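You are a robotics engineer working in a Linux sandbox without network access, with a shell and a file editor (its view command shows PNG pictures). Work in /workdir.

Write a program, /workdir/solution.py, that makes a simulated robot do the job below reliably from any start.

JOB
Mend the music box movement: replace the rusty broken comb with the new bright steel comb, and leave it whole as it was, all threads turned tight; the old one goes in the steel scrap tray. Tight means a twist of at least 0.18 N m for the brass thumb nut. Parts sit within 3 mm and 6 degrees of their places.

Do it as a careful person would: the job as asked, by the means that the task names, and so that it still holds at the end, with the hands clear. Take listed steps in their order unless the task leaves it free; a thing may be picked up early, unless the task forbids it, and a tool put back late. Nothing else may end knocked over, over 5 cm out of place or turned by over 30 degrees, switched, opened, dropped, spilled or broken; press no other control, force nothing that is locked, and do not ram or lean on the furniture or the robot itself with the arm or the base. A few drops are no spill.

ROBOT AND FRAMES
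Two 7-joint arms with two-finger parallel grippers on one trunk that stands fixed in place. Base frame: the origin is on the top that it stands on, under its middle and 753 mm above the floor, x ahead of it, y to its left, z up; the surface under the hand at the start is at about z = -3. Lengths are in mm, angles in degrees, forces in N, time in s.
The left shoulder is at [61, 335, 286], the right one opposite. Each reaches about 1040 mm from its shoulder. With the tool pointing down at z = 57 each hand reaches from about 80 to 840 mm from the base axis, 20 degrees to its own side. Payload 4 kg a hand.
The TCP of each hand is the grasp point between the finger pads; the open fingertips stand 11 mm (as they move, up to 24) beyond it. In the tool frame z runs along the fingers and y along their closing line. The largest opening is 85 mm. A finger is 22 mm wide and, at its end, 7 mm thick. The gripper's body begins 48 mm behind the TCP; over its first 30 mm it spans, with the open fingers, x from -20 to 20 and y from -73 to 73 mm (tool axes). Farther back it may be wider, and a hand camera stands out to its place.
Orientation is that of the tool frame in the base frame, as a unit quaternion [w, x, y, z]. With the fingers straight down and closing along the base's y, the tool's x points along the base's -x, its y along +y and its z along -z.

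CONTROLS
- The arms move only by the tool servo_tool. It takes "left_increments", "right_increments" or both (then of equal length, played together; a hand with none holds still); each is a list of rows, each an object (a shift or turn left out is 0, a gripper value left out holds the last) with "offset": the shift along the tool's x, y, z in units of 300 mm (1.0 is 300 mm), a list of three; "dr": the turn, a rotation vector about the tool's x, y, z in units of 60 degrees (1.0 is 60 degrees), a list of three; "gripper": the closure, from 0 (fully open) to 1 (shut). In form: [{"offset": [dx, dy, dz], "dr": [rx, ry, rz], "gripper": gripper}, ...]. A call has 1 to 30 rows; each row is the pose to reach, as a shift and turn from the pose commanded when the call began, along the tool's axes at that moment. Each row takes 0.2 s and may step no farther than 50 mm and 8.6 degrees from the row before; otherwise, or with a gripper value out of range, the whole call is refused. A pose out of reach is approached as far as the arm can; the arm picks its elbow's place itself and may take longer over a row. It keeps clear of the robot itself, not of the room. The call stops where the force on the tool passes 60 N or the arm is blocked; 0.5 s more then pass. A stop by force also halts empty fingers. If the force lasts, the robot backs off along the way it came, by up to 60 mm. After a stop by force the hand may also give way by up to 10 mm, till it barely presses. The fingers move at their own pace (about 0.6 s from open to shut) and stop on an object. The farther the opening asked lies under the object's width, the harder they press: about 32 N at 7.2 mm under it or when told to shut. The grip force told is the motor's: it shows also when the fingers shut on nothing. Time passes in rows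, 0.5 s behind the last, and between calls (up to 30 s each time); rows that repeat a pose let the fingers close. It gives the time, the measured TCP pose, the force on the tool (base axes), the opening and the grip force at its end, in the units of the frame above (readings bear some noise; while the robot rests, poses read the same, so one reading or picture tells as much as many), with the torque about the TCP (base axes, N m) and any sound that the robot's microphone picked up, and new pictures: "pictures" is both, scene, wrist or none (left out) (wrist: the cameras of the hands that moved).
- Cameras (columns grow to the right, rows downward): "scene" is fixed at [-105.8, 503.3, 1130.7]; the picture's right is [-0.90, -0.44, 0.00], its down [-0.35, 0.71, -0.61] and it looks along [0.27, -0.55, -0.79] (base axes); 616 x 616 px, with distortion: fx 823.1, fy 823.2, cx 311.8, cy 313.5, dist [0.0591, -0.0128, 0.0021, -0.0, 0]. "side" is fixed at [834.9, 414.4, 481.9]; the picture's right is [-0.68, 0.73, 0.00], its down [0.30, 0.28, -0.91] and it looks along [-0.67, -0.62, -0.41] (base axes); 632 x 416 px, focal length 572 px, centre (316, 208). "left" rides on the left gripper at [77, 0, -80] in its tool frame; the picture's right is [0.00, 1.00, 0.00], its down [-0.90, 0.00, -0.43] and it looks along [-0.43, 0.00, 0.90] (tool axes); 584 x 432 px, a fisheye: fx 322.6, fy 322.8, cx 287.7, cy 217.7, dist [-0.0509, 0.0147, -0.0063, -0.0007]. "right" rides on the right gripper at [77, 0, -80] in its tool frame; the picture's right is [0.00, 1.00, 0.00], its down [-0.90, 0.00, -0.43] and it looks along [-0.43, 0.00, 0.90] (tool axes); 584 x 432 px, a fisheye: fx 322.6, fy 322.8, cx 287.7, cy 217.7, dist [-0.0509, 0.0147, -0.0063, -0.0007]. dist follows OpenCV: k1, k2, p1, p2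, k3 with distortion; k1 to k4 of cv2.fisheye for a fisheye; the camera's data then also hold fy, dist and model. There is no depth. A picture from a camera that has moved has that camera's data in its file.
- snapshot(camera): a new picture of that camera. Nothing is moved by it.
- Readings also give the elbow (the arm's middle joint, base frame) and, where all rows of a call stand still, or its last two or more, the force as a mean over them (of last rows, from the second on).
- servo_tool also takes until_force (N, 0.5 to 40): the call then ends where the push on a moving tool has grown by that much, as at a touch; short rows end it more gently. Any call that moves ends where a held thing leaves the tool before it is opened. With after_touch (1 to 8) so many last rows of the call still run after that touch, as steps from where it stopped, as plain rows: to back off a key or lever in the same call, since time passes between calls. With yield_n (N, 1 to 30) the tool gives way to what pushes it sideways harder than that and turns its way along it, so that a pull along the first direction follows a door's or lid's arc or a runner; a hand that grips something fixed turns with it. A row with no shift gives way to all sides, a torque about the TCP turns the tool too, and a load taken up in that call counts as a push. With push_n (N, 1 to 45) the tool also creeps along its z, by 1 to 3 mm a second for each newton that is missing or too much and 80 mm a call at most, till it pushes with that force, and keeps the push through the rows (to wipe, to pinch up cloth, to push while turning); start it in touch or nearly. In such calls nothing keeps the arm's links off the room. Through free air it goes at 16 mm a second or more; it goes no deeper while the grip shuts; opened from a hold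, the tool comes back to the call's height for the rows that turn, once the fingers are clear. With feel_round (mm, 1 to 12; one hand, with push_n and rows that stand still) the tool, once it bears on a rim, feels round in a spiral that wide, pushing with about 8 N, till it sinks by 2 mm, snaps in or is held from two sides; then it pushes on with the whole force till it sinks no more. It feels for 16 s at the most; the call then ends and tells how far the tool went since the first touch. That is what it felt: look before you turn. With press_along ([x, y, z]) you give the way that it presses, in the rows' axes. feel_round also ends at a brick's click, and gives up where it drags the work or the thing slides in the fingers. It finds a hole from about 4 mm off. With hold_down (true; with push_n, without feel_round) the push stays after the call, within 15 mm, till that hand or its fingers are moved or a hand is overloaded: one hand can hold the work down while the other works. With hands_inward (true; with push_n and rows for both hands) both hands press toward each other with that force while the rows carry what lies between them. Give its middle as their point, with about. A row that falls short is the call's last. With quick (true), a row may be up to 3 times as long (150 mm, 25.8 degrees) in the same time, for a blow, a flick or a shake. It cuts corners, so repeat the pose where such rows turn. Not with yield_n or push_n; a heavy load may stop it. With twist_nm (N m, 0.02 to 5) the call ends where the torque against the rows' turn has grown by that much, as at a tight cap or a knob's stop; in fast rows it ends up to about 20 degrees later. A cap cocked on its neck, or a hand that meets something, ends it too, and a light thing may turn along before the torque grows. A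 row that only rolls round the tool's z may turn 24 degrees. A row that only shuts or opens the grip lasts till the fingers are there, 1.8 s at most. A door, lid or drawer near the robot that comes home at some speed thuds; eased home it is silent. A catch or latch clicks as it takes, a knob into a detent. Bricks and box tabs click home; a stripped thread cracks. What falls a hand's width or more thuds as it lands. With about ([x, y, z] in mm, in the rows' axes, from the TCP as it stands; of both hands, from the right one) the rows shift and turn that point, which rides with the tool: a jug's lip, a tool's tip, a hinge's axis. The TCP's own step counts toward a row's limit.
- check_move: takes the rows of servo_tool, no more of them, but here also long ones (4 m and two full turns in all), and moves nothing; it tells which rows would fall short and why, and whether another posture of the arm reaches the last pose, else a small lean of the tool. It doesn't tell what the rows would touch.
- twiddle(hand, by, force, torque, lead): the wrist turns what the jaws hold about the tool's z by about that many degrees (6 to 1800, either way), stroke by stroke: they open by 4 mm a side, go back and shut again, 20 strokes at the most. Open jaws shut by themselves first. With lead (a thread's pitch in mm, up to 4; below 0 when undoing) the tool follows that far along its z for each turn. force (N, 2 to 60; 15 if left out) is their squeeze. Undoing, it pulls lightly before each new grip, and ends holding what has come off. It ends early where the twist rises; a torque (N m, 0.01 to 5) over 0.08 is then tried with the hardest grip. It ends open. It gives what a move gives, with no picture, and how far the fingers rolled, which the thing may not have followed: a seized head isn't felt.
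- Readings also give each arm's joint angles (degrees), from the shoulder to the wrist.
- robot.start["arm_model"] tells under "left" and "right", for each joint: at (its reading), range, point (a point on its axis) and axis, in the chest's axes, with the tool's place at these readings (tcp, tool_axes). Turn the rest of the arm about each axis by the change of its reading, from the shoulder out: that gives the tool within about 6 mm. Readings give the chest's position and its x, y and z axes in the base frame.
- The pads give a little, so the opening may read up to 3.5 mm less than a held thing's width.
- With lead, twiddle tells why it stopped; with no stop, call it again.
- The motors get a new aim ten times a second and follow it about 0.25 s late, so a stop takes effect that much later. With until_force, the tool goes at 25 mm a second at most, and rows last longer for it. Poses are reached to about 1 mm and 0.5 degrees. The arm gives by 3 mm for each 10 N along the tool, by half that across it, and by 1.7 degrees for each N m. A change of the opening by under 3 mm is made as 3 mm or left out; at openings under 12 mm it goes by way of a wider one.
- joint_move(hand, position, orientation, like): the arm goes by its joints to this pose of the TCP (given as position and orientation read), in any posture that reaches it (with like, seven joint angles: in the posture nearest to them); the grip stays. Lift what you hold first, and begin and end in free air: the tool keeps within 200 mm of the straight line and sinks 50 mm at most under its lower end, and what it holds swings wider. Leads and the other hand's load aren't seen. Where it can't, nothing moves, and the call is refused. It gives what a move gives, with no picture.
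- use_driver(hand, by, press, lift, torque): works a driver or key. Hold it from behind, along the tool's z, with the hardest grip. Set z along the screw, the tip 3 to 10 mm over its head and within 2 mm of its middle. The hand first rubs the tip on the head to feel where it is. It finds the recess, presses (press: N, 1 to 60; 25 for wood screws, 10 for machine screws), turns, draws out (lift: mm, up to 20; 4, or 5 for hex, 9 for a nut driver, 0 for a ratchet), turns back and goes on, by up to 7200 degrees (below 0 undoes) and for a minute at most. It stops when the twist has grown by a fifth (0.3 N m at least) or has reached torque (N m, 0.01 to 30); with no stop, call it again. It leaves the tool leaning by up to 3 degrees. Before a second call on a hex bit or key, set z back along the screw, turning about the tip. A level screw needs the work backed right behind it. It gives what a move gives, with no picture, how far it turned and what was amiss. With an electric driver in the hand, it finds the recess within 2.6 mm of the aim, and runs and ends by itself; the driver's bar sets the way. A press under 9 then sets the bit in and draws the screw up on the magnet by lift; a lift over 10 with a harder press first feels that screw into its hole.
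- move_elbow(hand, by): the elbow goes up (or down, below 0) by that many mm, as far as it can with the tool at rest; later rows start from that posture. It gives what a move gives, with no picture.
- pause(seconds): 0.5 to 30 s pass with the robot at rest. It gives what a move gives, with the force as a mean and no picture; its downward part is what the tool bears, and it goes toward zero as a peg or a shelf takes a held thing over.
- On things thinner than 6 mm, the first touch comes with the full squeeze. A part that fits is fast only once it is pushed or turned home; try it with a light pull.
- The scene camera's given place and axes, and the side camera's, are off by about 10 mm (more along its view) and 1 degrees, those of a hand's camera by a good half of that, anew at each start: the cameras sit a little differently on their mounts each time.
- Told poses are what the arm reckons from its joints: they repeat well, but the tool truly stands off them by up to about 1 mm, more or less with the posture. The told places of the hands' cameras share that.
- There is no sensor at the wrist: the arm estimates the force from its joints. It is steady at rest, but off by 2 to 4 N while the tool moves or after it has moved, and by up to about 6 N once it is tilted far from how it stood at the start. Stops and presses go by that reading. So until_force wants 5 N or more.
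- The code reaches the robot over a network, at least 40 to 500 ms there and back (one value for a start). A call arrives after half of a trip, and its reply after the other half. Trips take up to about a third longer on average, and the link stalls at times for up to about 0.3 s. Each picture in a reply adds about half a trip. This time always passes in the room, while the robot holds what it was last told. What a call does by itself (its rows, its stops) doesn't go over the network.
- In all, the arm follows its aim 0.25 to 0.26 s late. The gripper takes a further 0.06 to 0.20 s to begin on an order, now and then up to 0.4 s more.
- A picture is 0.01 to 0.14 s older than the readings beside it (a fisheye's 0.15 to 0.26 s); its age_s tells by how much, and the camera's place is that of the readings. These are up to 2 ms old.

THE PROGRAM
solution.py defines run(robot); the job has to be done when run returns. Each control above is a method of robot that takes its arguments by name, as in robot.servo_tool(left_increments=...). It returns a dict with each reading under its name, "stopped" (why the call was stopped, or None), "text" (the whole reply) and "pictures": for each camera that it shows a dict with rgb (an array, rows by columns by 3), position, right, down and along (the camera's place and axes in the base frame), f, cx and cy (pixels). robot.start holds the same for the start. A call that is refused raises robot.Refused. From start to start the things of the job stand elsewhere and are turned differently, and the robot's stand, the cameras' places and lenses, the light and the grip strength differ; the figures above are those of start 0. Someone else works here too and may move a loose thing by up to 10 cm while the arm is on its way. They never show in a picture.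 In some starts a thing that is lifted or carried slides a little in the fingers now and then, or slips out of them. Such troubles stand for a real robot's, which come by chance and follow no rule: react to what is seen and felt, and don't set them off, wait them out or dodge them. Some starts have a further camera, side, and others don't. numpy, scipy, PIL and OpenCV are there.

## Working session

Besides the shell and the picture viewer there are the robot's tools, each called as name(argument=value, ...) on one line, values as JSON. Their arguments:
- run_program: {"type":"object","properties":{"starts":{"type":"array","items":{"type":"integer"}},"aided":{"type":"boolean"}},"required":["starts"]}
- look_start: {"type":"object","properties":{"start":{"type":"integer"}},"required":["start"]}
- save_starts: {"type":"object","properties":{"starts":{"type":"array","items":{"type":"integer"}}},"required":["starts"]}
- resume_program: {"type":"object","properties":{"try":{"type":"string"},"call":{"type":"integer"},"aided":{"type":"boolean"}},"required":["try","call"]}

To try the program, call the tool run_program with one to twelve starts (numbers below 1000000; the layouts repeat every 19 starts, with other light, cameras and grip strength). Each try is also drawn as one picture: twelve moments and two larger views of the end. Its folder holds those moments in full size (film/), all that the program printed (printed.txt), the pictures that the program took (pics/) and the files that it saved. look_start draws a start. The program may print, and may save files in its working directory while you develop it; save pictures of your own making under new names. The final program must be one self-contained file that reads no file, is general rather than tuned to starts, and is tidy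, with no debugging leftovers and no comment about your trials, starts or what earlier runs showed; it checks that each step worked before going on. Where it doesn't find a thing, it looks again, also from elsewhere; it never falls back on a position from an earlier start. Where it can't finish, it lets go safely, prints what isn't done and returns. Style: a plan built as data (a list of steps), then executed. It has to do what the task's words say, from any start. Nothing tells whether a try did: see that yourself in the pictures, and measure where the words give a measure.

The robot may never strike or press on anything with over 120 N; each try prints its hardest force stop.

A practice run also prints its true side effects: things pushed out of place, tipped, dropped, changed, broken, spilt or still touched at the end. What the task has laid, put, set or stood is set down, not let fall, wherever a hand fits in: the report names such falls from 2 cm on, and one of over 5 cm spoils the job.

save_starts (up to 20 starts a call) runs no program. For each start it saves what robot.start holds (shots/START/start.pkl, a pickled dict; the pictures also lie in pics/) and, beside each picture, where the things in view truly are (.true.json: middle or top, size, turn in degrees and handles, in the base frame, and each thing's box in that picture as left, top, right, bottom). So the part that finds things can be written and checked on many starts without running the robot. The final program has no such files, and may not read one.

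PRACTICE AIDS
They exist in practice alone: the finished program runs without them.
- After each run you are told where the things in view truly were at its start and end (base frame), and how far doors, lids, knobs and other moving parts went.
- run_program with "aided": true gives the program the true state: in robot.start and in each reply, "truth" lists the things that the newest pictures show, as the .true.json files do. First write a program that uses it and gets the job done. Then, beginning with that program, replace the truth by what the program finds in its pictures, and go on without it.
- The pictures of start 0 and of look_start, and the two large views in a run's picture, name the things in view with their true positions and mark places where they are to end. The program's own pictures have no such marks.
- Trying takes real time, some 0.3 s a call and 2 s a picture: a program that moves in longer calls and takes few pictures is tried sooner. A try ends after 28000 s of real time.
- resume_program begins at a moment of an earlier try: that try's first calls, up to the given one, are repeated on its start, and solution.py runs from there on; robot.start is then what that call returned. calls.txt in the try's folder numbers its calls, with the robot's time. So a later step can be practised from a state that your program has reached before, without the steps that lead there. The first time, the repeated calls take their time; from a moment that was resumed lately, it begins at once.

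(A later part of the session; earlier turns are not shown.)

```bash
cd /workdir && cat > tab.py <<'E'
import json,pickle,glob,sys
for s in (map(int,sys.argv[1:]) if len(sys.argv)>1 else range(19)):
    d=pickle.load(open(f'shots/{s}/start.pkl','rb'))
    T={}
    for f in glob.glob(f'shots/{s}/pics/*.true.json'):
        for t in json.load(open(f))['things']: T[t['name']]=t
    print('==',s,'L',d['left_position'],d['left_orientation'],'R',d['right_position'],list(d['pictures']),'scene',d['pictures']['scene']['position'],d['pictures']['scene']['rgb'].shape,d['pictures']['scene']['f'], 'hand',d['pictures']['left']['rgb'].shape,d['pictures']['left']['f'],d['pictures']['left'].get('model'),d['chest position'])
    for n,t in T.items():
        if any(k in n for k in ('comb','music','clamp','thumb','scrap','project')):
            print('   ',n,t.get('centre',t.get('top')),t['size'],t['yaw'],t.get('tilt'),t.get('foot_top_z'))
    print('    others:',[(n,t.get('centre',t.get('top'))) for n,t in T.items() if not any(k in n for k in ('comb','music','clamp','thumb','scrap','project'))])
E
python3 tab.py
```

```text
== 0 L [446.2, 112.5, 264.9] [0.001, 0.0, 1.0, 0.0] R [498.5, -368.0, 304.9] ['scene', 'right', 'left', 'side'] scene [-105.8  503.3 1130.7] (616, 616, 3) 823.1 hand (432, 584, 3) 322.6 fisheye [0.0, 0.1, 285.8]
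    music box movement [262.0, -36.0, 42.0] [170.0, 130.0, 74.0] -100.0 0 [5.0, 79.0]
    bright steel comb [273.0, 111.0, 10.0] [52.0, 49.0, 11.0] 93.0 0 [5.0, 16.0]
    black clamp bar [233.0, -30.0, 60.0] [50.0, 20.0, 9.0] -100.0 0 [56.0, 65.0]
    brass thumb nut [233.0, -30.0, 72.0] [27.0, 27.0, 15.0] -100.0 0 [65.0, 80.0]
    rusty broken comb [246.0, -33.0, 50.0] [52.0, 49.0, 11.0] -100.0 0 [45.0, 56.0]
    steel scrap tray [209.0, -219.0, 9.0] [100.0, 90.0] -100.0 None None
    music box movement leaflet [468.0, -122.0, 130.0] [420.0, 193.0, 265.0] -100.0 0 [-3.0, 262.0]
    red project board [262.0, -36.0, 1.0] [560.0, 200.0, 8.0] -100.0 0 [-3.0, 5.0]
    others: [('blue model chapel', [607.0, -377.0, 79.0]), ('yellow model bakery', [626.0, -265.0, 67.0]), ('red model lodge', [683.0, 54.0, 69.0]), ('green model mill', [703.0, 165.0, 72.0]), ('white plug', [726.0, -266.0, 12.0]), ('black light hub', [655.0, -106.0, 31.0])]
== 1 L [367.8, 80.8, 354.3] [0.001, 0.001, 1.0, 0.0] R [462.3, -286.5, 282.6] ['scene', 'right', 'left', 'side'] scene [-434.4 -777.3  799.5] (616, 616, 3) 823.1 hand (432, 584, 3) 322.6 fisheye [0.1, -0.0, 285.7]
    music box movement [261.0, -45.0, 42.0] [170.0, 130.0, 74.0] -97.0 0 [5.0, 79.0]
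    bright steel comb [191.0, 127.0, 10.0] [52.0, 49.0, 11.0] 104.0 0 [5.0, 16.0]
    black clamp bar [231.0, -42.0, 60.0] [50.0, 20.0, 9.0] -97.0 0 [55.0, 64.0]
    brass thumb nut [231.0, -42.0, 72.0] [27.0, 27.0, 15.0] -97.0 0 [64.0, 79.0]
    rusty broken comb [245.0, -43.0, 50.0] [52.0, 49.0, 11.0] -97.0 0 [45.0, 56.0]
    steel scrap tray [219.0, -232.0, 14.0] [110.0, 100.0, 18.0] -97.0 0 [5.0, 23.0]
    music box movement leaflet [482.0, -87.0, 129.0] [420.0, 193.0, 265.0] -97.0 0 [-3.0, 262.0]
    red project board [261.0, -45.0, 1.0] [560.0, 200.0, 8.0] -97.0 0 [-3.0, 5.0]
    brown project board [760.0, -116.0, 16.0] [720.0, 330.0, 38.0] 82.0 0 [-3.0, 35.0]
    others: [('yellow model bakery', [633.0, -262.0, 66.0]), ('blue model chapel', [618.0, -374.0, 78.0]), ('black light hub', [655.0, -101.0, 31.0]), ('green model mill', [692.0, 171.0, 71.0])]
== 2 L [435.3, 148.3, 288.3] [0.0, 0.001, 1.0, 0.0] R [488.1, -239.4, 267.5] ['scene', 'right', 'left', 'side'] scene [-78.3 370.7 720.1] (616, 616, 3) 579.3 hand (432, 584, 3) 322.6 fisheye [0.2, 0.1, 285.7]
    music box movement [284.0, -36.0, 40.0] [170.0, 130.0, 74.0] -93.0 0 [3.0, 77.0]
    bright steel comb [255.0, 127.0, 9.0] [52.0, 49.0, 11.0] -154.0 0 [3.0, 14.0]
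    black clamp bar [254.0, -34.0, 59.0] [50.0, 20.0, 9.0] -93.0 0 [54.0, 63.0]
    brass thumb nut [254.0, -34.0, 71.0] [27.0, 27.0, 15.0] -93.0 0 [63.0, 78.0]
    rusty broken comb [267.0, -35.0, 49.0] [52.0, 49.0, 11.0] -93.0 0 [43.0, 54.0]
    steel scrap tray [253.0, -224.0, 12.0] [110.0, 100.0, 18.0] -93.0 0 [3.0, 21.0]
    music box movement leaflet [502.0, -32.0, 128.0] [420.0, 193.0, 265.0] -92.0 0 [-5.0, 261.0]
    red project board [284.0, -36.0, -1.0] [560.0, 200.0, 8.0] -93.0 0 [-5.0, 3.0]
    brown project board [787.0, -64.0, 14.0] [720.0, 330.0, 38.0] 87.0 0 [-5.0, 33.0]
    others: [('yellow model bakery', [673.0, -220.0, 65.0]), ('blue model chapel', [667.0, -332.0, 77.0]), ('red model lodge', [691.0, 104.0, 68.0]), ('green model mill', [697.0, 217.0, 70.0]), ('black light hub', [682.0, -58.0, 29.0])]
== 3 L [437.7, 140.2, 309.6] [0.0, 0.0, 1.0, 0.0] R [484.3, -246.5, 330.2] ['scene', 'right', 'left', 'side'] scene [-109.9 -482.9  774.5] (616, 616, 3) 621.3 hand (432, 584, 3) 322.6 fisheye [0.1, 0.2, 286.0]
    music box movement [273.0, -13.0, 39.0] [170.0, 130.0, 74.0] -95.0 0 [2.0, 76.0]
    bright steel comb [194.0, 235.0, 8.0] [52.0, 49.0, 11.0] -15.0 16 [-6.0, 21.0]
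    black clamp bar [243.0, -10.0, 57.0] [50.0, 20.0, 9.0] -95.0 0 [53.0, 62.0]
    brass thumb nut [243.0, -10.0, 69.0] [27.0, 27.0, 15.0] -95.0 0 [62.0, 77.0]
    rusty broken comb [256.0, -11.0, 48.0] [52.0, 49.0, 11.0] -95.0 0 [42.0, 53.0]
    steel scrap tray [235.0, -200.0, 11.0] [110.0, 100.0, 18.0] -95.0 0 [2.0, 20.0]
    music box movement leaflet [492.0, 24.0, 127.0] [420.0, 193.0, 265.0] -94.0 0 [-6.0, 259.0]
    red project board [273.0, -13.0, -2.0] [560.0, 200.0, 8.0] -95.0 0 [-6.0, 2.0]
    others: [('yellow model bakery', [655.0, -210.0, 64.0]), ('blue model chapel', [645.0, -323.0, 76.0]), ('red model lodge', [685.0, 113.0, 66.0]), ('green model mill', [695.0, 225.0, 69.0]), ('black light hub', [670.0, -49.0, 28.0]), ('white plug', [749.0, -261.0, 9.0])]
== 4 L [443.1, 123.0, 314.9] [0.0, 0.0, 1.0, 0.0] R [470.2, -273.0, 320.6] ['scene', 'right', 'left', 'side'] scene [-410.7 -672.3  919.7] (616, 616, 3) 823.1 hand (432, 584, 3) 322.6 fisheye [-0.1, -0.1, 285.5]
    music box movement [267.0, -51.0, 40.0] [170.0, 130.0, 74.0] -100.0 0 [3.0, 77.0]
    bright steel comb [218.0, 176.0, 8.0] [52.0, 49.0, 11.0] -34.0 0 [3.0, 14.0]
    black clamp bar [237.0, -46.0, 58.0] [50.0, 20.0, 9.0] -100.0 0 [53.0, 62.0]
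    brass thumb nut [237.0, -46.0, 70.0] [27.0, 27.0, 15.0] -100.0 0 [62.0, 77.0]
    rusty broken comb [251.0, -48.0, 48.0] [52.0, 49.0, 11.0] -100.0 0 [43.0, 54.0]
    steel scrap tray [215.0, -235.0, 12.0] [110.0, 100.0, 18.0] -100.0 0 [3.0, 21.0]
    music box movement leaflet [464.0, -167.0, 127.0] [420.0, 193.0, 265.0] -99.0 0 [-5.0, 260.0]
    red project board [267.0, -51.0, -1.0] [560.0, 200.0, 8.0] -100.0 0 [-5.0, 3.0]
    brown project board [764.0, -137.0, 14.0] [720.0, 330.0, 38.0] 80.0 0 [-5.0, 33.0]
    others: [('yellow model bakery', [632.0, -279.0, 64.0]), ('blue model chapel', [613.0, -390.0, 76.0]), ('red model lodge', [687.0, 41.0, 67.0]), ('green model mill', [707.0, 152.0, 69.0]), ('black light hub', [660.0, -119.0, 29.0]), ('white plug', [752.0, -165.0, 10.0])]
== 5 L [421.9, 182.8, 327.6] [-0.001, 0.0, 1.0, 0.0] R [476.3, -262.7, 338.5] ['scene', 'right', 'left', 'side'] scene [ -59.1 -451.5  829.6] (616, 616, 3) 515.2 hand (432, 584, 3) 322.6 fisheye [-0.1, -0.1, 285.9]
    music box movement [299.0, -1.0, 36.0] [170.0, 130.0, 74.0] -91.0 0 [-1.0, 73.0]
    bright steel comb [203.0, 188.0, 5.0] [52.0, 49.0, 11.0] -19.0 16 [-9.0, 19.0]
    black clamp bar [269.0, -1.0, 55.0] [50.0, 20.0, 9.0] -91.0 0 [50.0, 59.0]
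    brass thumb nut [269.0, -1.0, 67.0] [27.0, 27.0, 15.0] -91.0 0 [59.0, 74.0]
    rusty broken comb [283.0, -1.0, 45.0] [52.0, 49.0, 11.0] -91.0 0 [39.0, 50.0]
    steel scrap tray [275.0, -191.0, 8.0] [110.0, 100.0, 18.0] -91.0 0 [-1.0, 17.0]
    music box movement leaflet [524.0, 13.0, 124.0] [420.0, 193.0, 265.0] -91.0 0 [-9.0, 257.0]
    red project board [299.0, -1.0, -5.0] [560.0, 200.0, 8.0] -91.0 0 [-9.0, -1.0]
    others: [('blue model chapel', [693.0, -284.0, 73.0]), ('yellow model bakery', [695.0, -171.0, 61.0]), ('red model lodge', [701.0, 153.0, 64.0]), ('green model mill', [704.0, 266.0, 66.0])]
== 6 L [404.7, 218.6, 323.6] [0.0, 0.0, 1.0, 0.0] R [425.9, -173.7, 313.0] ['scene', 'right', 'left', 'side'] scene [746.5 -67.7 701.4] (616, 616, 3) 657.8 hand (432, 584, 3) 322.6 fisheye [0.2, 0.1, 285.8]
    music box movement [240.0, 6.0, 40.0] [170.0, 130.0, 74.0] -85.0 0 [3.0, 77.0]
    bright steel comb [164.0, 227.0, 8.0] [52.0, 49.0, 11.0] 146.0 0 [3.0, 14.0]
    black clamp bar [211.0, 4.0, 58.0] [50.0, 20.0, 9.0] -85.0 0 [54.0, 63.0]
    brass thumb nut [210.0, 4.0, 70.0] [27.0, 27.0, 15.0] -85.0 0 [63.0, 78.0]
    rusty broken comb [224.0, 5.0, 48.0] [52.0, 49.0, 11.0] -85.0 0 [43.0, 54.0]
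    steel scrap tray [236.0, -185.0, 12.0] [110.0, 100.0, 18.0] -85.0 0 [3.0, 21.0]
    music box movement leaflet [458.0, 25.0, 127.0] [420.0, 193.0, 265.0] -85.0 0 [-5.0, 260.0]
    red project board [240.0, 6.0, -1.0] [560.0, 200.0, 8.0] -85.0 0 [-5.0, 3.0]
    others: [('yellow model bakery', [652.0, -122.0, 64.0]), ('green model mill', [615.0, 314.0, 69.0]), ('blue model chapel', [661.0, -234.0, 76.0]), ('black light hub', [638.0, 40.0, 29.0])]
== 7 L [438.7, 137.0, 271.7] [0.0, 0.0, 1.0, 0.0] R [428.9, -166.3, 284.4] ['scene', 'right', 'left', 'side'] scene [-638.7 -575.5  786.5] (616, 616, 3) 823.1 hand (432, 584, 3) 322.6 fisheye [-0.1, -0.0, 285.8]
    music box movement [218.0, -5.0, 38.0] [170.0, 130.0, 74.0] -105.0 0 [1.0, 75.0]
    bright steel comb [151.0, 171.0, 4.0] [52.0, 49.0, 11.0] -170.0 13 [-7.0, 15.0]
    black clamp bar [189.0, 2.0, 57.0] [50.0, 20.0, 9.0] -105.0 0 [52.0, 61.0]
    brass thumb nut [189.0, 2.0, 69.0] [27.0, 27.0, 15.0] -105.0 0 [61.0, 76.0]
    rusty broken comb [202.0, -1.0, 47.0] [52.0, 49.0, 11.0] -105.0 0 [41.0, 52.0]
    steel scrap tray [150.0, -184.0, 10.0] [110.0, 100.0, 18.0] -105.0 0 [1.0, 19.0]
    music box movement leaflet [430.0, -69.0, 126.0] [420.0, 193.0, 265.0] -104.0 0 [-7.0, 259.0]
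    red project board [218.0, -5.0, -3.0] [560.0, 200.0, 8.0] -105.0 0 [-7.0, 1.0]
    brown project board [706.0, -132.0, 12.0] [720.0, 330.0, 38.0] 75.0 0 [-7.0, 31.0]
    others: [('yellow model bakery', [563.0, -263.0, 63.0]), ('red model lodge', [645.0, 51.0, 66.0]), ('black light hub', [604.0, -106.0, 27.0]), ('green model mill', [673.0, 160.0, 68.0]), ('blue model chapel', [535.0, -372.0, 75.0])]
== 8 L [423.2, 180.1, 328.9] [0.0, 0.0, 1.0, 0.0] R [500.9, -210.7, 261.3] ['scene', 'right', 'left', 'side'] scene [-209.8  407.9  723. ] (616, 616, 3) 660.0 hand (432, 584, 3) 322.6 fisheye [-0.0, -0.0, 285.8]
    music box movement [289.0, 10.0, 38.0] [170.0, 130.0, 74.0] -85.0 0 [1.0, 75.0]
    bright steel comb [156.0, 179.0, 1.0] [52.0, 49.0, 11.0] 66.0 19 [-15.0, 17.0]
    black clamp bar [259.0, 7.0, 56.0] [50.0, 20.0, 9.0] -85.0 0 [52.0, 61.0]
    brass thumb nut [259.0, 7.0, 68.0] [27.0, 27.0, 15.0] -85.0 0 [61.0, 76.0]
    rusty broken comb [272.0, 8.0, 46.0] [52.0, 49.0, 11.0] -85.0 0 [41.0, 52.0]
    steel scrap tray [286.0, -181.0, 10.0] [110.0, 100.0, 18.0] -85.0 0 [1.0, 19.0]
    music box movement leaflet [512.0, 0.0, 125.0] [420.0, 193.0, 265.0] -85.0 0 [-7.0, 258.0]
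    red project board [289.0, 10.0, -3.0] [560.0, 200.0, 8.0] -85.0 0 [-7.0, 1.0]
    others: [('blue model chapel', [711.0, -227.0, 74.0]), ('yellow model bakery', [701.0, -114.0, 62.0]), ('red model lodge', [671.0, 208.0, 65.0]), ('green model mill', [660.0, 321.0, 67.0]), ('black light hub', [686.0, 47.0, 27.0])]
== 9 L [428.2, 170.3, 281.9] [0.001, -0.001, 1.0, 0.0] R [422.7, -180.6, 345.7] ['scene', 'right', 'left', 'side'] scene [1082.9  334.5  767.3] (616, 616, 3) 823.1 hand (432, 584, 3) 322.6 fisheye [0.0, -0.0, 285.8]
    music box movement [299.0, 17.0, 38.0] [170.0, 130.0, 74.0] -86.0 0 [1.0, 75.0]
    bright steel comb [281.0, 180.0, 6.0] [52.0, 49.0, 11.0] 165.0 0 [1.0, 12.0]
    black clamp bar [269.0, 15.0, 56.0] [50.0, 20.0, 9.0] -86.0 0 [52.0, 61.0]
    brass thumb nut [269.0, 15.0, 68.0] [27.0, 27.0, 15.0] -86.0 0 [61.0, 76.0]
    rusty broken comb [283.0, 16.0, 46.0] [52.0, 49.0, 11.0] -86.0 0 [41.0, 52.0]
    steel scrap tray [292.0, -174.0, 10.0] [110.0, 100.0, 18.0] -86.0 0 [1.0, 19.0]
    music box movement leaflet [520.0, -3.0, 126.0] [420.0, 193.0, 265.0] -88.0 0 [-7.0, 258.0]
    red project board [299.0, 17.0, -3.0] [560.0, 200.0, 8.0] -86.0 0 [-7.0, 1.0]
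    others: [('red model lodge', [686.0, 206.0, 65.0]), ('green model mill', [678.0, 319.0, 68.0]), ('black light hub', [697.0, 44.0, 27.0]), ('yellow model bakery', [708.0, -117.0, 63.0]), ('blue model chapel', [715.0, -230.0, 75.0])]
== 10 L [479.8, 255.6, 283.1] [0.0, 0.0, 1.0, 0.0] R [439.7, -133.7, 291.9] ['scene', 'right', 'left', 'side'] scene [-129.2 -431.5  726.1] (616, 616, 3) 785.0 hand (432, 584, 3) 322.6 fisheye [-0.0, 0.1, 285.9]
    music box movement [293.0, 25.0, 42.0] [170.0, 130.0, 74.0] -87.0 0 [5.0, 79.0]
    bright steel comb [192.0, 244.0, 11.0] [52.0, 49.0, 11.0] 106.0 0 [5.0, 16.0]
    black clamp bar [263.0, 24.0, 60.0] [50.0, 20.0, 9.0] -87.0 0 [56.0, 65.0]
    brass thumb nut [263.0, 24.0, 72.0] [27.0, 27.0, 15.0] -87.0 0 [65.0, 80.0]
    rusty broken comb [276.0, 24.0, 51.0] [52.0, 49.0, 11.0] -87.0 0 [45.0, 56.0]
    steel scrap tray [283.0, -166.0, 14.0] [110.0, 100.0, 18.0] -87.0 0 [5.0, 23.0]
    music box movement leaflet [509.0, 36.0, 130.0] [420.0, 193.0, 265.0] -87.0 0 [-3.0, 262.0]
    red project board [293.0, 25.0, 1.0] [560.0, 200.0, 8.0] -87.0 0 [-3.0, 5.0]
    others: [('green model mill', [681.0, 302.0, 72.0]), ('red model lodge', [686.0, 189.0, 69.0]), ('blue model chapel', [703.0, -248.0, 79.0]), ('black light hub', [692.0, 27.0, 31.0]), ('white plug', [782.0, 235.0, 12.0])]
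== 11 L [434.2, 151.2, 332.2] [0.0, 0.0, 1.0, 0.001] R [545.5, -308.1, 269.2] ['scene', 'right', 'left', 'side'] scene [ -97.8 -350.1  854. ] (616, 616, 3) 506.2 hand (432, 584, 3) 322.6 fisheye [0.1, 0.1, 286.0]
    music box movement [232.0, -17.0, 36.0] [170.0, 130.0, 74.0] -103.0 0 [-1.0, 73.0]
    bright steel comb [271.0, 154.0, 5.0] [52.0, 49.0, 11.0] -121.0 0 [-1.0, 10.0]
    black clamp bar [203.0, -11.0, 55.0] [50.0, 20.0, 9.0] -103.0 0 [50.0, 59.0]
    brass thumb nut [203.0, -11.0, 67.0] [27.0, 27.0, 15.0] -103.0 0 [59.0, 74.0]
    rusty broken comb [216.0, -14.0, 45.0] [52.0, 49.0, 11.0] -103.0 0 [39.0, 50.0]
    steel scrap tray [170.0, -198.0, 3.0] [100.0, 90.0] -103.0 None None
    music box movement leaflet [453.0, -57.0, 124.0] [420.0, 193.0, 265.0] -103.0 0 [-9.0, 257.0]
    brown project board [724.0, -130.0, 10.0] [720.0, 330.0, 38.0] 77.0 0 [-9.0, 29.0]
    others: [('yellow model bakery', [585.0, -264.0, 61.0]), ('blue model chapel', [560.0, -374.0, 73.0]), ('white plug', [710.0, -157.0, 6.0]), ('black light hub', [621.0, -106.0, 25.0]), ('white lead', [757.0, -407.0, 2.0])]
== 12 L [426.1, 172.2, 317.2] [0.0, 0.002, 1.0, -0.001] R [436.4, -144.9, 268.9] ['scene', 'right', 'left', 'side'] scene [-240.8  385.6  687.2] (616, 616, 3) 638.6 hand (432, 584, 3) 322.6 fisheye [0.0, 0.0, 285.8]
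    music box movement [258.0, 15.0, 41.0] [170.0, 130.0, 74.0] -75.0 0 [4.0, 78.0]
    bright steel comb [148.0, 209.0, 10.0] [52.0, 49.0, 11.0] -18.0 0 [4.0, 15.0]
    black clamp bar [229.0, 8.0, 59.0] [50.0, 20.0, 9.0] -75.0 0 [55.0, 64.0]
    brass thumb nut [229.0, 8.0, 71.0] [27.0, 27.0, 15.0] -75.0 0 [64.0, 79.0]
    rusty broken comb [242.0, 11.0, 50.0] [52.0, 49.0, 11.0] -75.0 0 [44.0, 55.0]
    steel scrap tray [287.0, -173.0, 13.0] [110.0, 100.0, 18.0] -75.0 0 [4.0, 22.0]
    music box movement leaflet [463.0, 96.0, 129.0] [420.0, 193.0, 265.0] -75.0 0 [-4.0, 261.0]
    red project board [258.0, 15.0, 0.0] [560.0, 200.0, 8.0] -75.0 0 [-4.0, 4.0]
    brown project board [739.0, 168.0, 15.0] [720.0, 330.0, 38.0] 105.0 0 [-4.0, 34.0]
    others: [('red model lodge', [596.0, 298.0, 68.0]), ('blue model chapel', [706.0, -125.0, 78.0]), ('yellow model bakery', [678.0, -16.0, 66.0]), ('black light hub', [637.0, 141.0, 30.0]), ('green model mill', [568.0, 407.0, 71.0])]
== 13 L [438.5, 140.8, 282.4] [0.001, 0.0, 1.0, 0.0] R [496.5, -221.6, 284.4] ['scene', 'right', 'left', 'side'] scene [ -50.4 -403.6  850.4] (616, 616, 3) 640.4 hand (432, 584, 3) 322.6 fisheye [-0.2, -0.0, 286.1]
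    music box movement [260.0, -16.0, 43.0] [170.0, 130.0, 74.0] -91.0 0 [6.0, 80.0]
    bright steel comb [162.0, 196.0, 11.0] [52.0, 49.0, 11.0] -139.0 13 [-2.0, 24.0]
    black clamp bar [230.0, -15.0, 61.0] [50.0, 20.0, 9.0] -91.0 0 [57.0, 66.0]
    brass thumb nut [230.0, -15.0, 73.0] [27.0, 27.0, 15.0] -91.0 0 [66.0, 81.0]
    rusty broken comb [244.0, -15.0, 51.0] [52.0, 49.0, 11.0] -91.0 0 [46.0, 57.0]
    steel scrap tray [237.0, -205.0, 15.0] [110.0, 100.0, 18.0] -91.0 0 [6.0, 24.0]
    music box movement leaflet [479.0, -19.0, 130.0] [420.0, 193.0, 265.0] -91.0 0 [-2.0, 263.0]
    red project board [260.0, -16.0, 2.0] [560.0, 200.0, 8.0] -91.0 0 [-2.0, 6.0]
    brown project board [764.0, -24.0, 17.0] [720.0, 330.0, 38.0] 89.0 0 [-2.0, 36.0]
    others: [('yellow model bakery', [656.0, -185.0, 67.0]), ('blue model chapel', [654.0, -298.0, 79.0]), ('red model lodge', [662.0, 139.0, 70.0]), ('green model mill', [664.0, 252.0, 72.0]), ('black light hub', [659.0, -23.0, 32.0]), ('white plug', [753.0, -229.0, 13.0])]
== 14 L [397.2, 231.6, 300.7] [0.0, 0.0, 1.0, 0.0] R [438.3, -137.5, 267.8] ['scene', 'right', 'left', 'side'] scene [-31.6 398.2 808.3] (616, 616, 3) 619.5 hand (432, 584, 3) 322.6 fisheye [-0.0, 0.1, 286.0]
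    music box movement [291.0, 25.0, 38.0] [170.0, 130.0, 74.0] -90.0 0 [1.0, 75.0]
    bright steel comb [194.0, 222.0, 7.0] [52.0, 49.0, 11.0] 113.0 0 [1.0, 12.0]
    black clamp bar [261.0, 25.0, 57.0] [50.0, 20.0, 9.0] -90.0 0 [52.0, 61.0]
    brass thumb nut [261.0, 25.0, 69.0] [27.0, 27.0, 15.0] -90.0 0 [61.0, 76.0]
    rusty broken comb [275.0, 25.0, 47.0] [52.0, 49.0, 11.0] -90.0 0 [41.0, 52.0]
    steel scrap tray [273.0, -165.0, 10.0] [110.0, 100.0, 18.0] -90.0 0 [1.0, 19.0]
    music box movement leaflet [510.0, 57.0, 126.0] [420.0, 193.0, 265.0] -91.0 0 [-7.0, 259.0]
    red project board [291.0, 25.0, -3.0] [560.0, 200.0, 8.0] -90.0 0 [-7.0, 1.0]
    others: [('yellow model bakery', [691.0, -134.0, 63.0]), ('blue model chapel', [692.0, -247.0, 75.0]), ('black light hub', [690.0, 28.0, 27.0]), ('green model mill', [688.0, 303.0, 68.0])]
== 15 L [438.3, 136.5, 304.8] [-0.001, 0.0, 1.0, 0.0] R [481.4, -252.1, 267.7] ['scene', 'right', 'left', 'side'] scene [-655.6 -913.2 1152.8] (616, 616, 3) 823.1 hand (432, 584, 3) 322.6 fisheye [-0.1, -0.2, 285.8]
    music box movement [250.0, -21.0, 45.0] [170.0, 130.0, 74.0] -94.0 0 [8.0, 82.0]
    bright steel comb [161.0, 218.0, 10.0] [52.0, 49.0, 11.0] -72.0 11 [0.0, 20.0]
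    black clamp bar [220.0, -19.0, 63.0] [50.0, 20.0, 9.0] -94.0 0 [59.0, 68.0]
    brass thumb nut [220.0, -19.0, 75.0] [27.0, 27.0, 15.0] -94.0 0 [68.0, 83.0]
    rusty broken comb [234.0, -20.0, 53.0] [52.0, 49.0, 11.0] -94.0 0 [48.0, 59.0]
    steel scrap tray [217.0, -209.0, 17.0] [110.0, 100.0, 18.0] -94.0 0 [8.0, 26.0]
    music box movement leaflet [465.0, -107.0, 132.0] [420.0, 193.0, 265.0] -94.0 0 [0.0, 265.0]
    red project board [250.0, -21.0, 4.0] [560.0, 200.0, 8.0] -94.0 0 [0.0, 8.0]
    brown project board [753.0, -55.0, 19.0] [720.0, 330.0, 38.0] 86.0 0 [0.0, 38.0]
    others: [('yellow model bakery', [637.0, -209.0, 69.0]), ('blue model chapel', [630.0, -322.0, 81.0]), ('red model lodge', [659.0, 114.0, 72.0]), ('green model mill', [666.0, 227.0, 74.0]), ('black light hub', [648.0, -48.0, 34.0]), ('white lead', [829.0, -323.0, 11.0])]
== 16 L [439.6, 135.4, 309.9] [0.0, 0.0, 1.0, 0.0] R [469.5, -273.5, 329.8] ['scene', 'right', 'left', 'side'] scene [-386.9 -797.9  777.7] (616, 616, 3) 823.1 hand (432, 584, 3) 322.6 fisheye [0.0, -0.1, 285.8]
    music box movement [249.0, -21.0, 44.0] [170.0, 130.0, 74.0] -102.0 0 [7.0, 81.0]
    bright steel comb [257.0, 182.0, 13.0] [52.0, 49.0, 11.0] -108.0 0 [7.0, 18.0]
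    black clamp bar [220.0, -15.0, 63.0] [50.0, 20.0, 9.0] -102.0 0 [58.0, 67.0]
    brass thumb nut [220.0, -15.0, 75.0] [27.0, 27.0, 15.0] -102.0 0 [67.0, 82.0]
    rusty broken comb [233.0, -18.0, 53.0] [52.0, 49.0, 11.0] -102.0 0 [47.0, 58.0]
    steel scrap tray [189.0, -202.0, 11.0] [100.0, 90.0] -102.0 None None
    music box movement leaflet [461.0, -73.0, 132.0] [420.0, 193.0, 265.0] -102.0 0 [-1.0, 265.0]
    red project board [249.0, -21.0, 3.0] [560.0, 200.0, 8.0] -102.0 0 [-1.0, 7.0]
    others: [('yellow model bakery', [604.0, -264.0, 69.0]), ('blue model chapel', [580.0, -375.0, 81.0]), ('red model lodge', [673.0, 52.0, 72.0]), ('green model mill', [697.0, 163.0, 74.0]), ('black light hub', [639.0, -106.0, 33.0]), ('white plug', [667.0, -440.0, 14.0])]
== 17 L [363.8, 96.2, 351.5] [0.0, -0.001, 1.0, 0.0] R [476.2, -377.6, 337.9] ['scene', 'right', 'left', 'side'] scene [-87.7 376.2 813.6] (616, 616, 3) 625.2 hand (432, 584, 3) 322.6 fisheye [0.1, 0.0, 285.8]
    music box movement [275.0, -58.0, 37.0] [170.0, 130.0, 74.0] -100.0 0 [0.0, 74.0]
    bright steel comb [206.0, 106.0, 7.0] [52.0, 49.0, 11.0] -87.0 19 [-8.0, 22.0]
    black clamp bar [246.0, -53.0, 56.0] [50.0, 20.0, 9.0] -100.0 0 [51.0, 60.0]
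    brass thumb nut [246.0, -52.0, 68.0] [27.0, 27.0, 15.0] -100.0 0 [60.0, 75.0]
    rusty broken comb [259.0, -55.0, 46.0] [52.0, 49.0, 11.0] -100.0 0 [40.0, 51.0]
    steel scrap tray [221.0, -241.0, 9.0] [110.0, 100.0, 18.0] -100.0 0 [0.0, 18.0]
    music box movement leaflet [493.0, -85.0, 125.0] [420.0, 193.0, 265.0] -101.0 0 [-8.0, 257.0]
    red project board [275.0, -58.0, -4.0] [560.0, 200.0, 8.0] -100.0 0 [-8.0, 0.0]
    others: [('blue model chapel', [619.0, -400.0, 74.0]), ('yellow model bakery', [639.0, -289.0, 62.0]), ('white plug', [728.0, -348.0, 7.0]), ('black light hub', [668.0, -129.0, 26.0])]
== 18 L [432.1, 157.6, 353.8] [0.0, -0.001, 1.0, -0.001] R [436.2, -145.8, 309.7] ['scene', 'right', 'left', 'side'] scene [-187.5 -321.8  830.5] (616, 616, 3) 573.2 hand (432, 584, 3) 322.6 fisheye [0.1, -0.1, 285.7]
    music box movement [214.0, -5.0, 39.0] [170.0, 130.0, 74.0] -103.0 0 [2.0, 76.0]
    bright steel comb [154.0, 180.0, 8.0] [52.0, 49.0, 11.0] -42.0 15 [-7.0, 22.0]
    black clamp bar [185.0, 2.0, 57.0] [50.0, 20.0, 9.0] -103.0 0 [53.0, 62.0]
    brass thumb nut [185.0, 2.0, 69.0] [27.0, 27.0, 15.0] -103.0 0 [62.0, 77.0]
    rusty broken comb [198.0, -1.0, 47.0] [52.0, 49.0, 11.0] -103.0 0 [42.0, 53.0]
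    steel scrap tray [152.0, -185.0, 6.0] [100.0, 90.0] -103.0 None None
    music box movement leaflet [424.0, -39.0, 126.0] [420.0, 193.0, 265.0] -103.0 0 [-6.0, 259.0]
    brown project board [706.0, -116.0, 13.0] [720.0, 330.0, 38.0] 77.0 0 [-6.0, 32.0]
    others: [('yellow model bakery', [567.0, -251.0, 63.0]), ('black light hub', [603.0, -93.0, 28.0]), ('blue model chapel', [542.0, -361.0, 75.0]), ('red model lodge', [639.0, 65.0, 66.0]), ('green model mill', [664.0, 175.0, 68.0]), ('white plug', [705.0, -86.0, 9.0])]
```

```bash
cd /workdir && mkdir -p v && python3 -c "
from PIL import Image
import numpy as np
for k in range(0,19,6):
    M=Image.new('RGB',(3*660,2*620))
    for i,s in enumerate(range(k,min(k+6,19))):
        im=Image.open(f'shots/{s}/pics/000_scene.png'); im.thumbnail((660,620))
        M.paste(im,((i%3)*660,(i//3)*620))
    M.save(f'v/scenes{k}.png')
"
```

```text
(no output)
```

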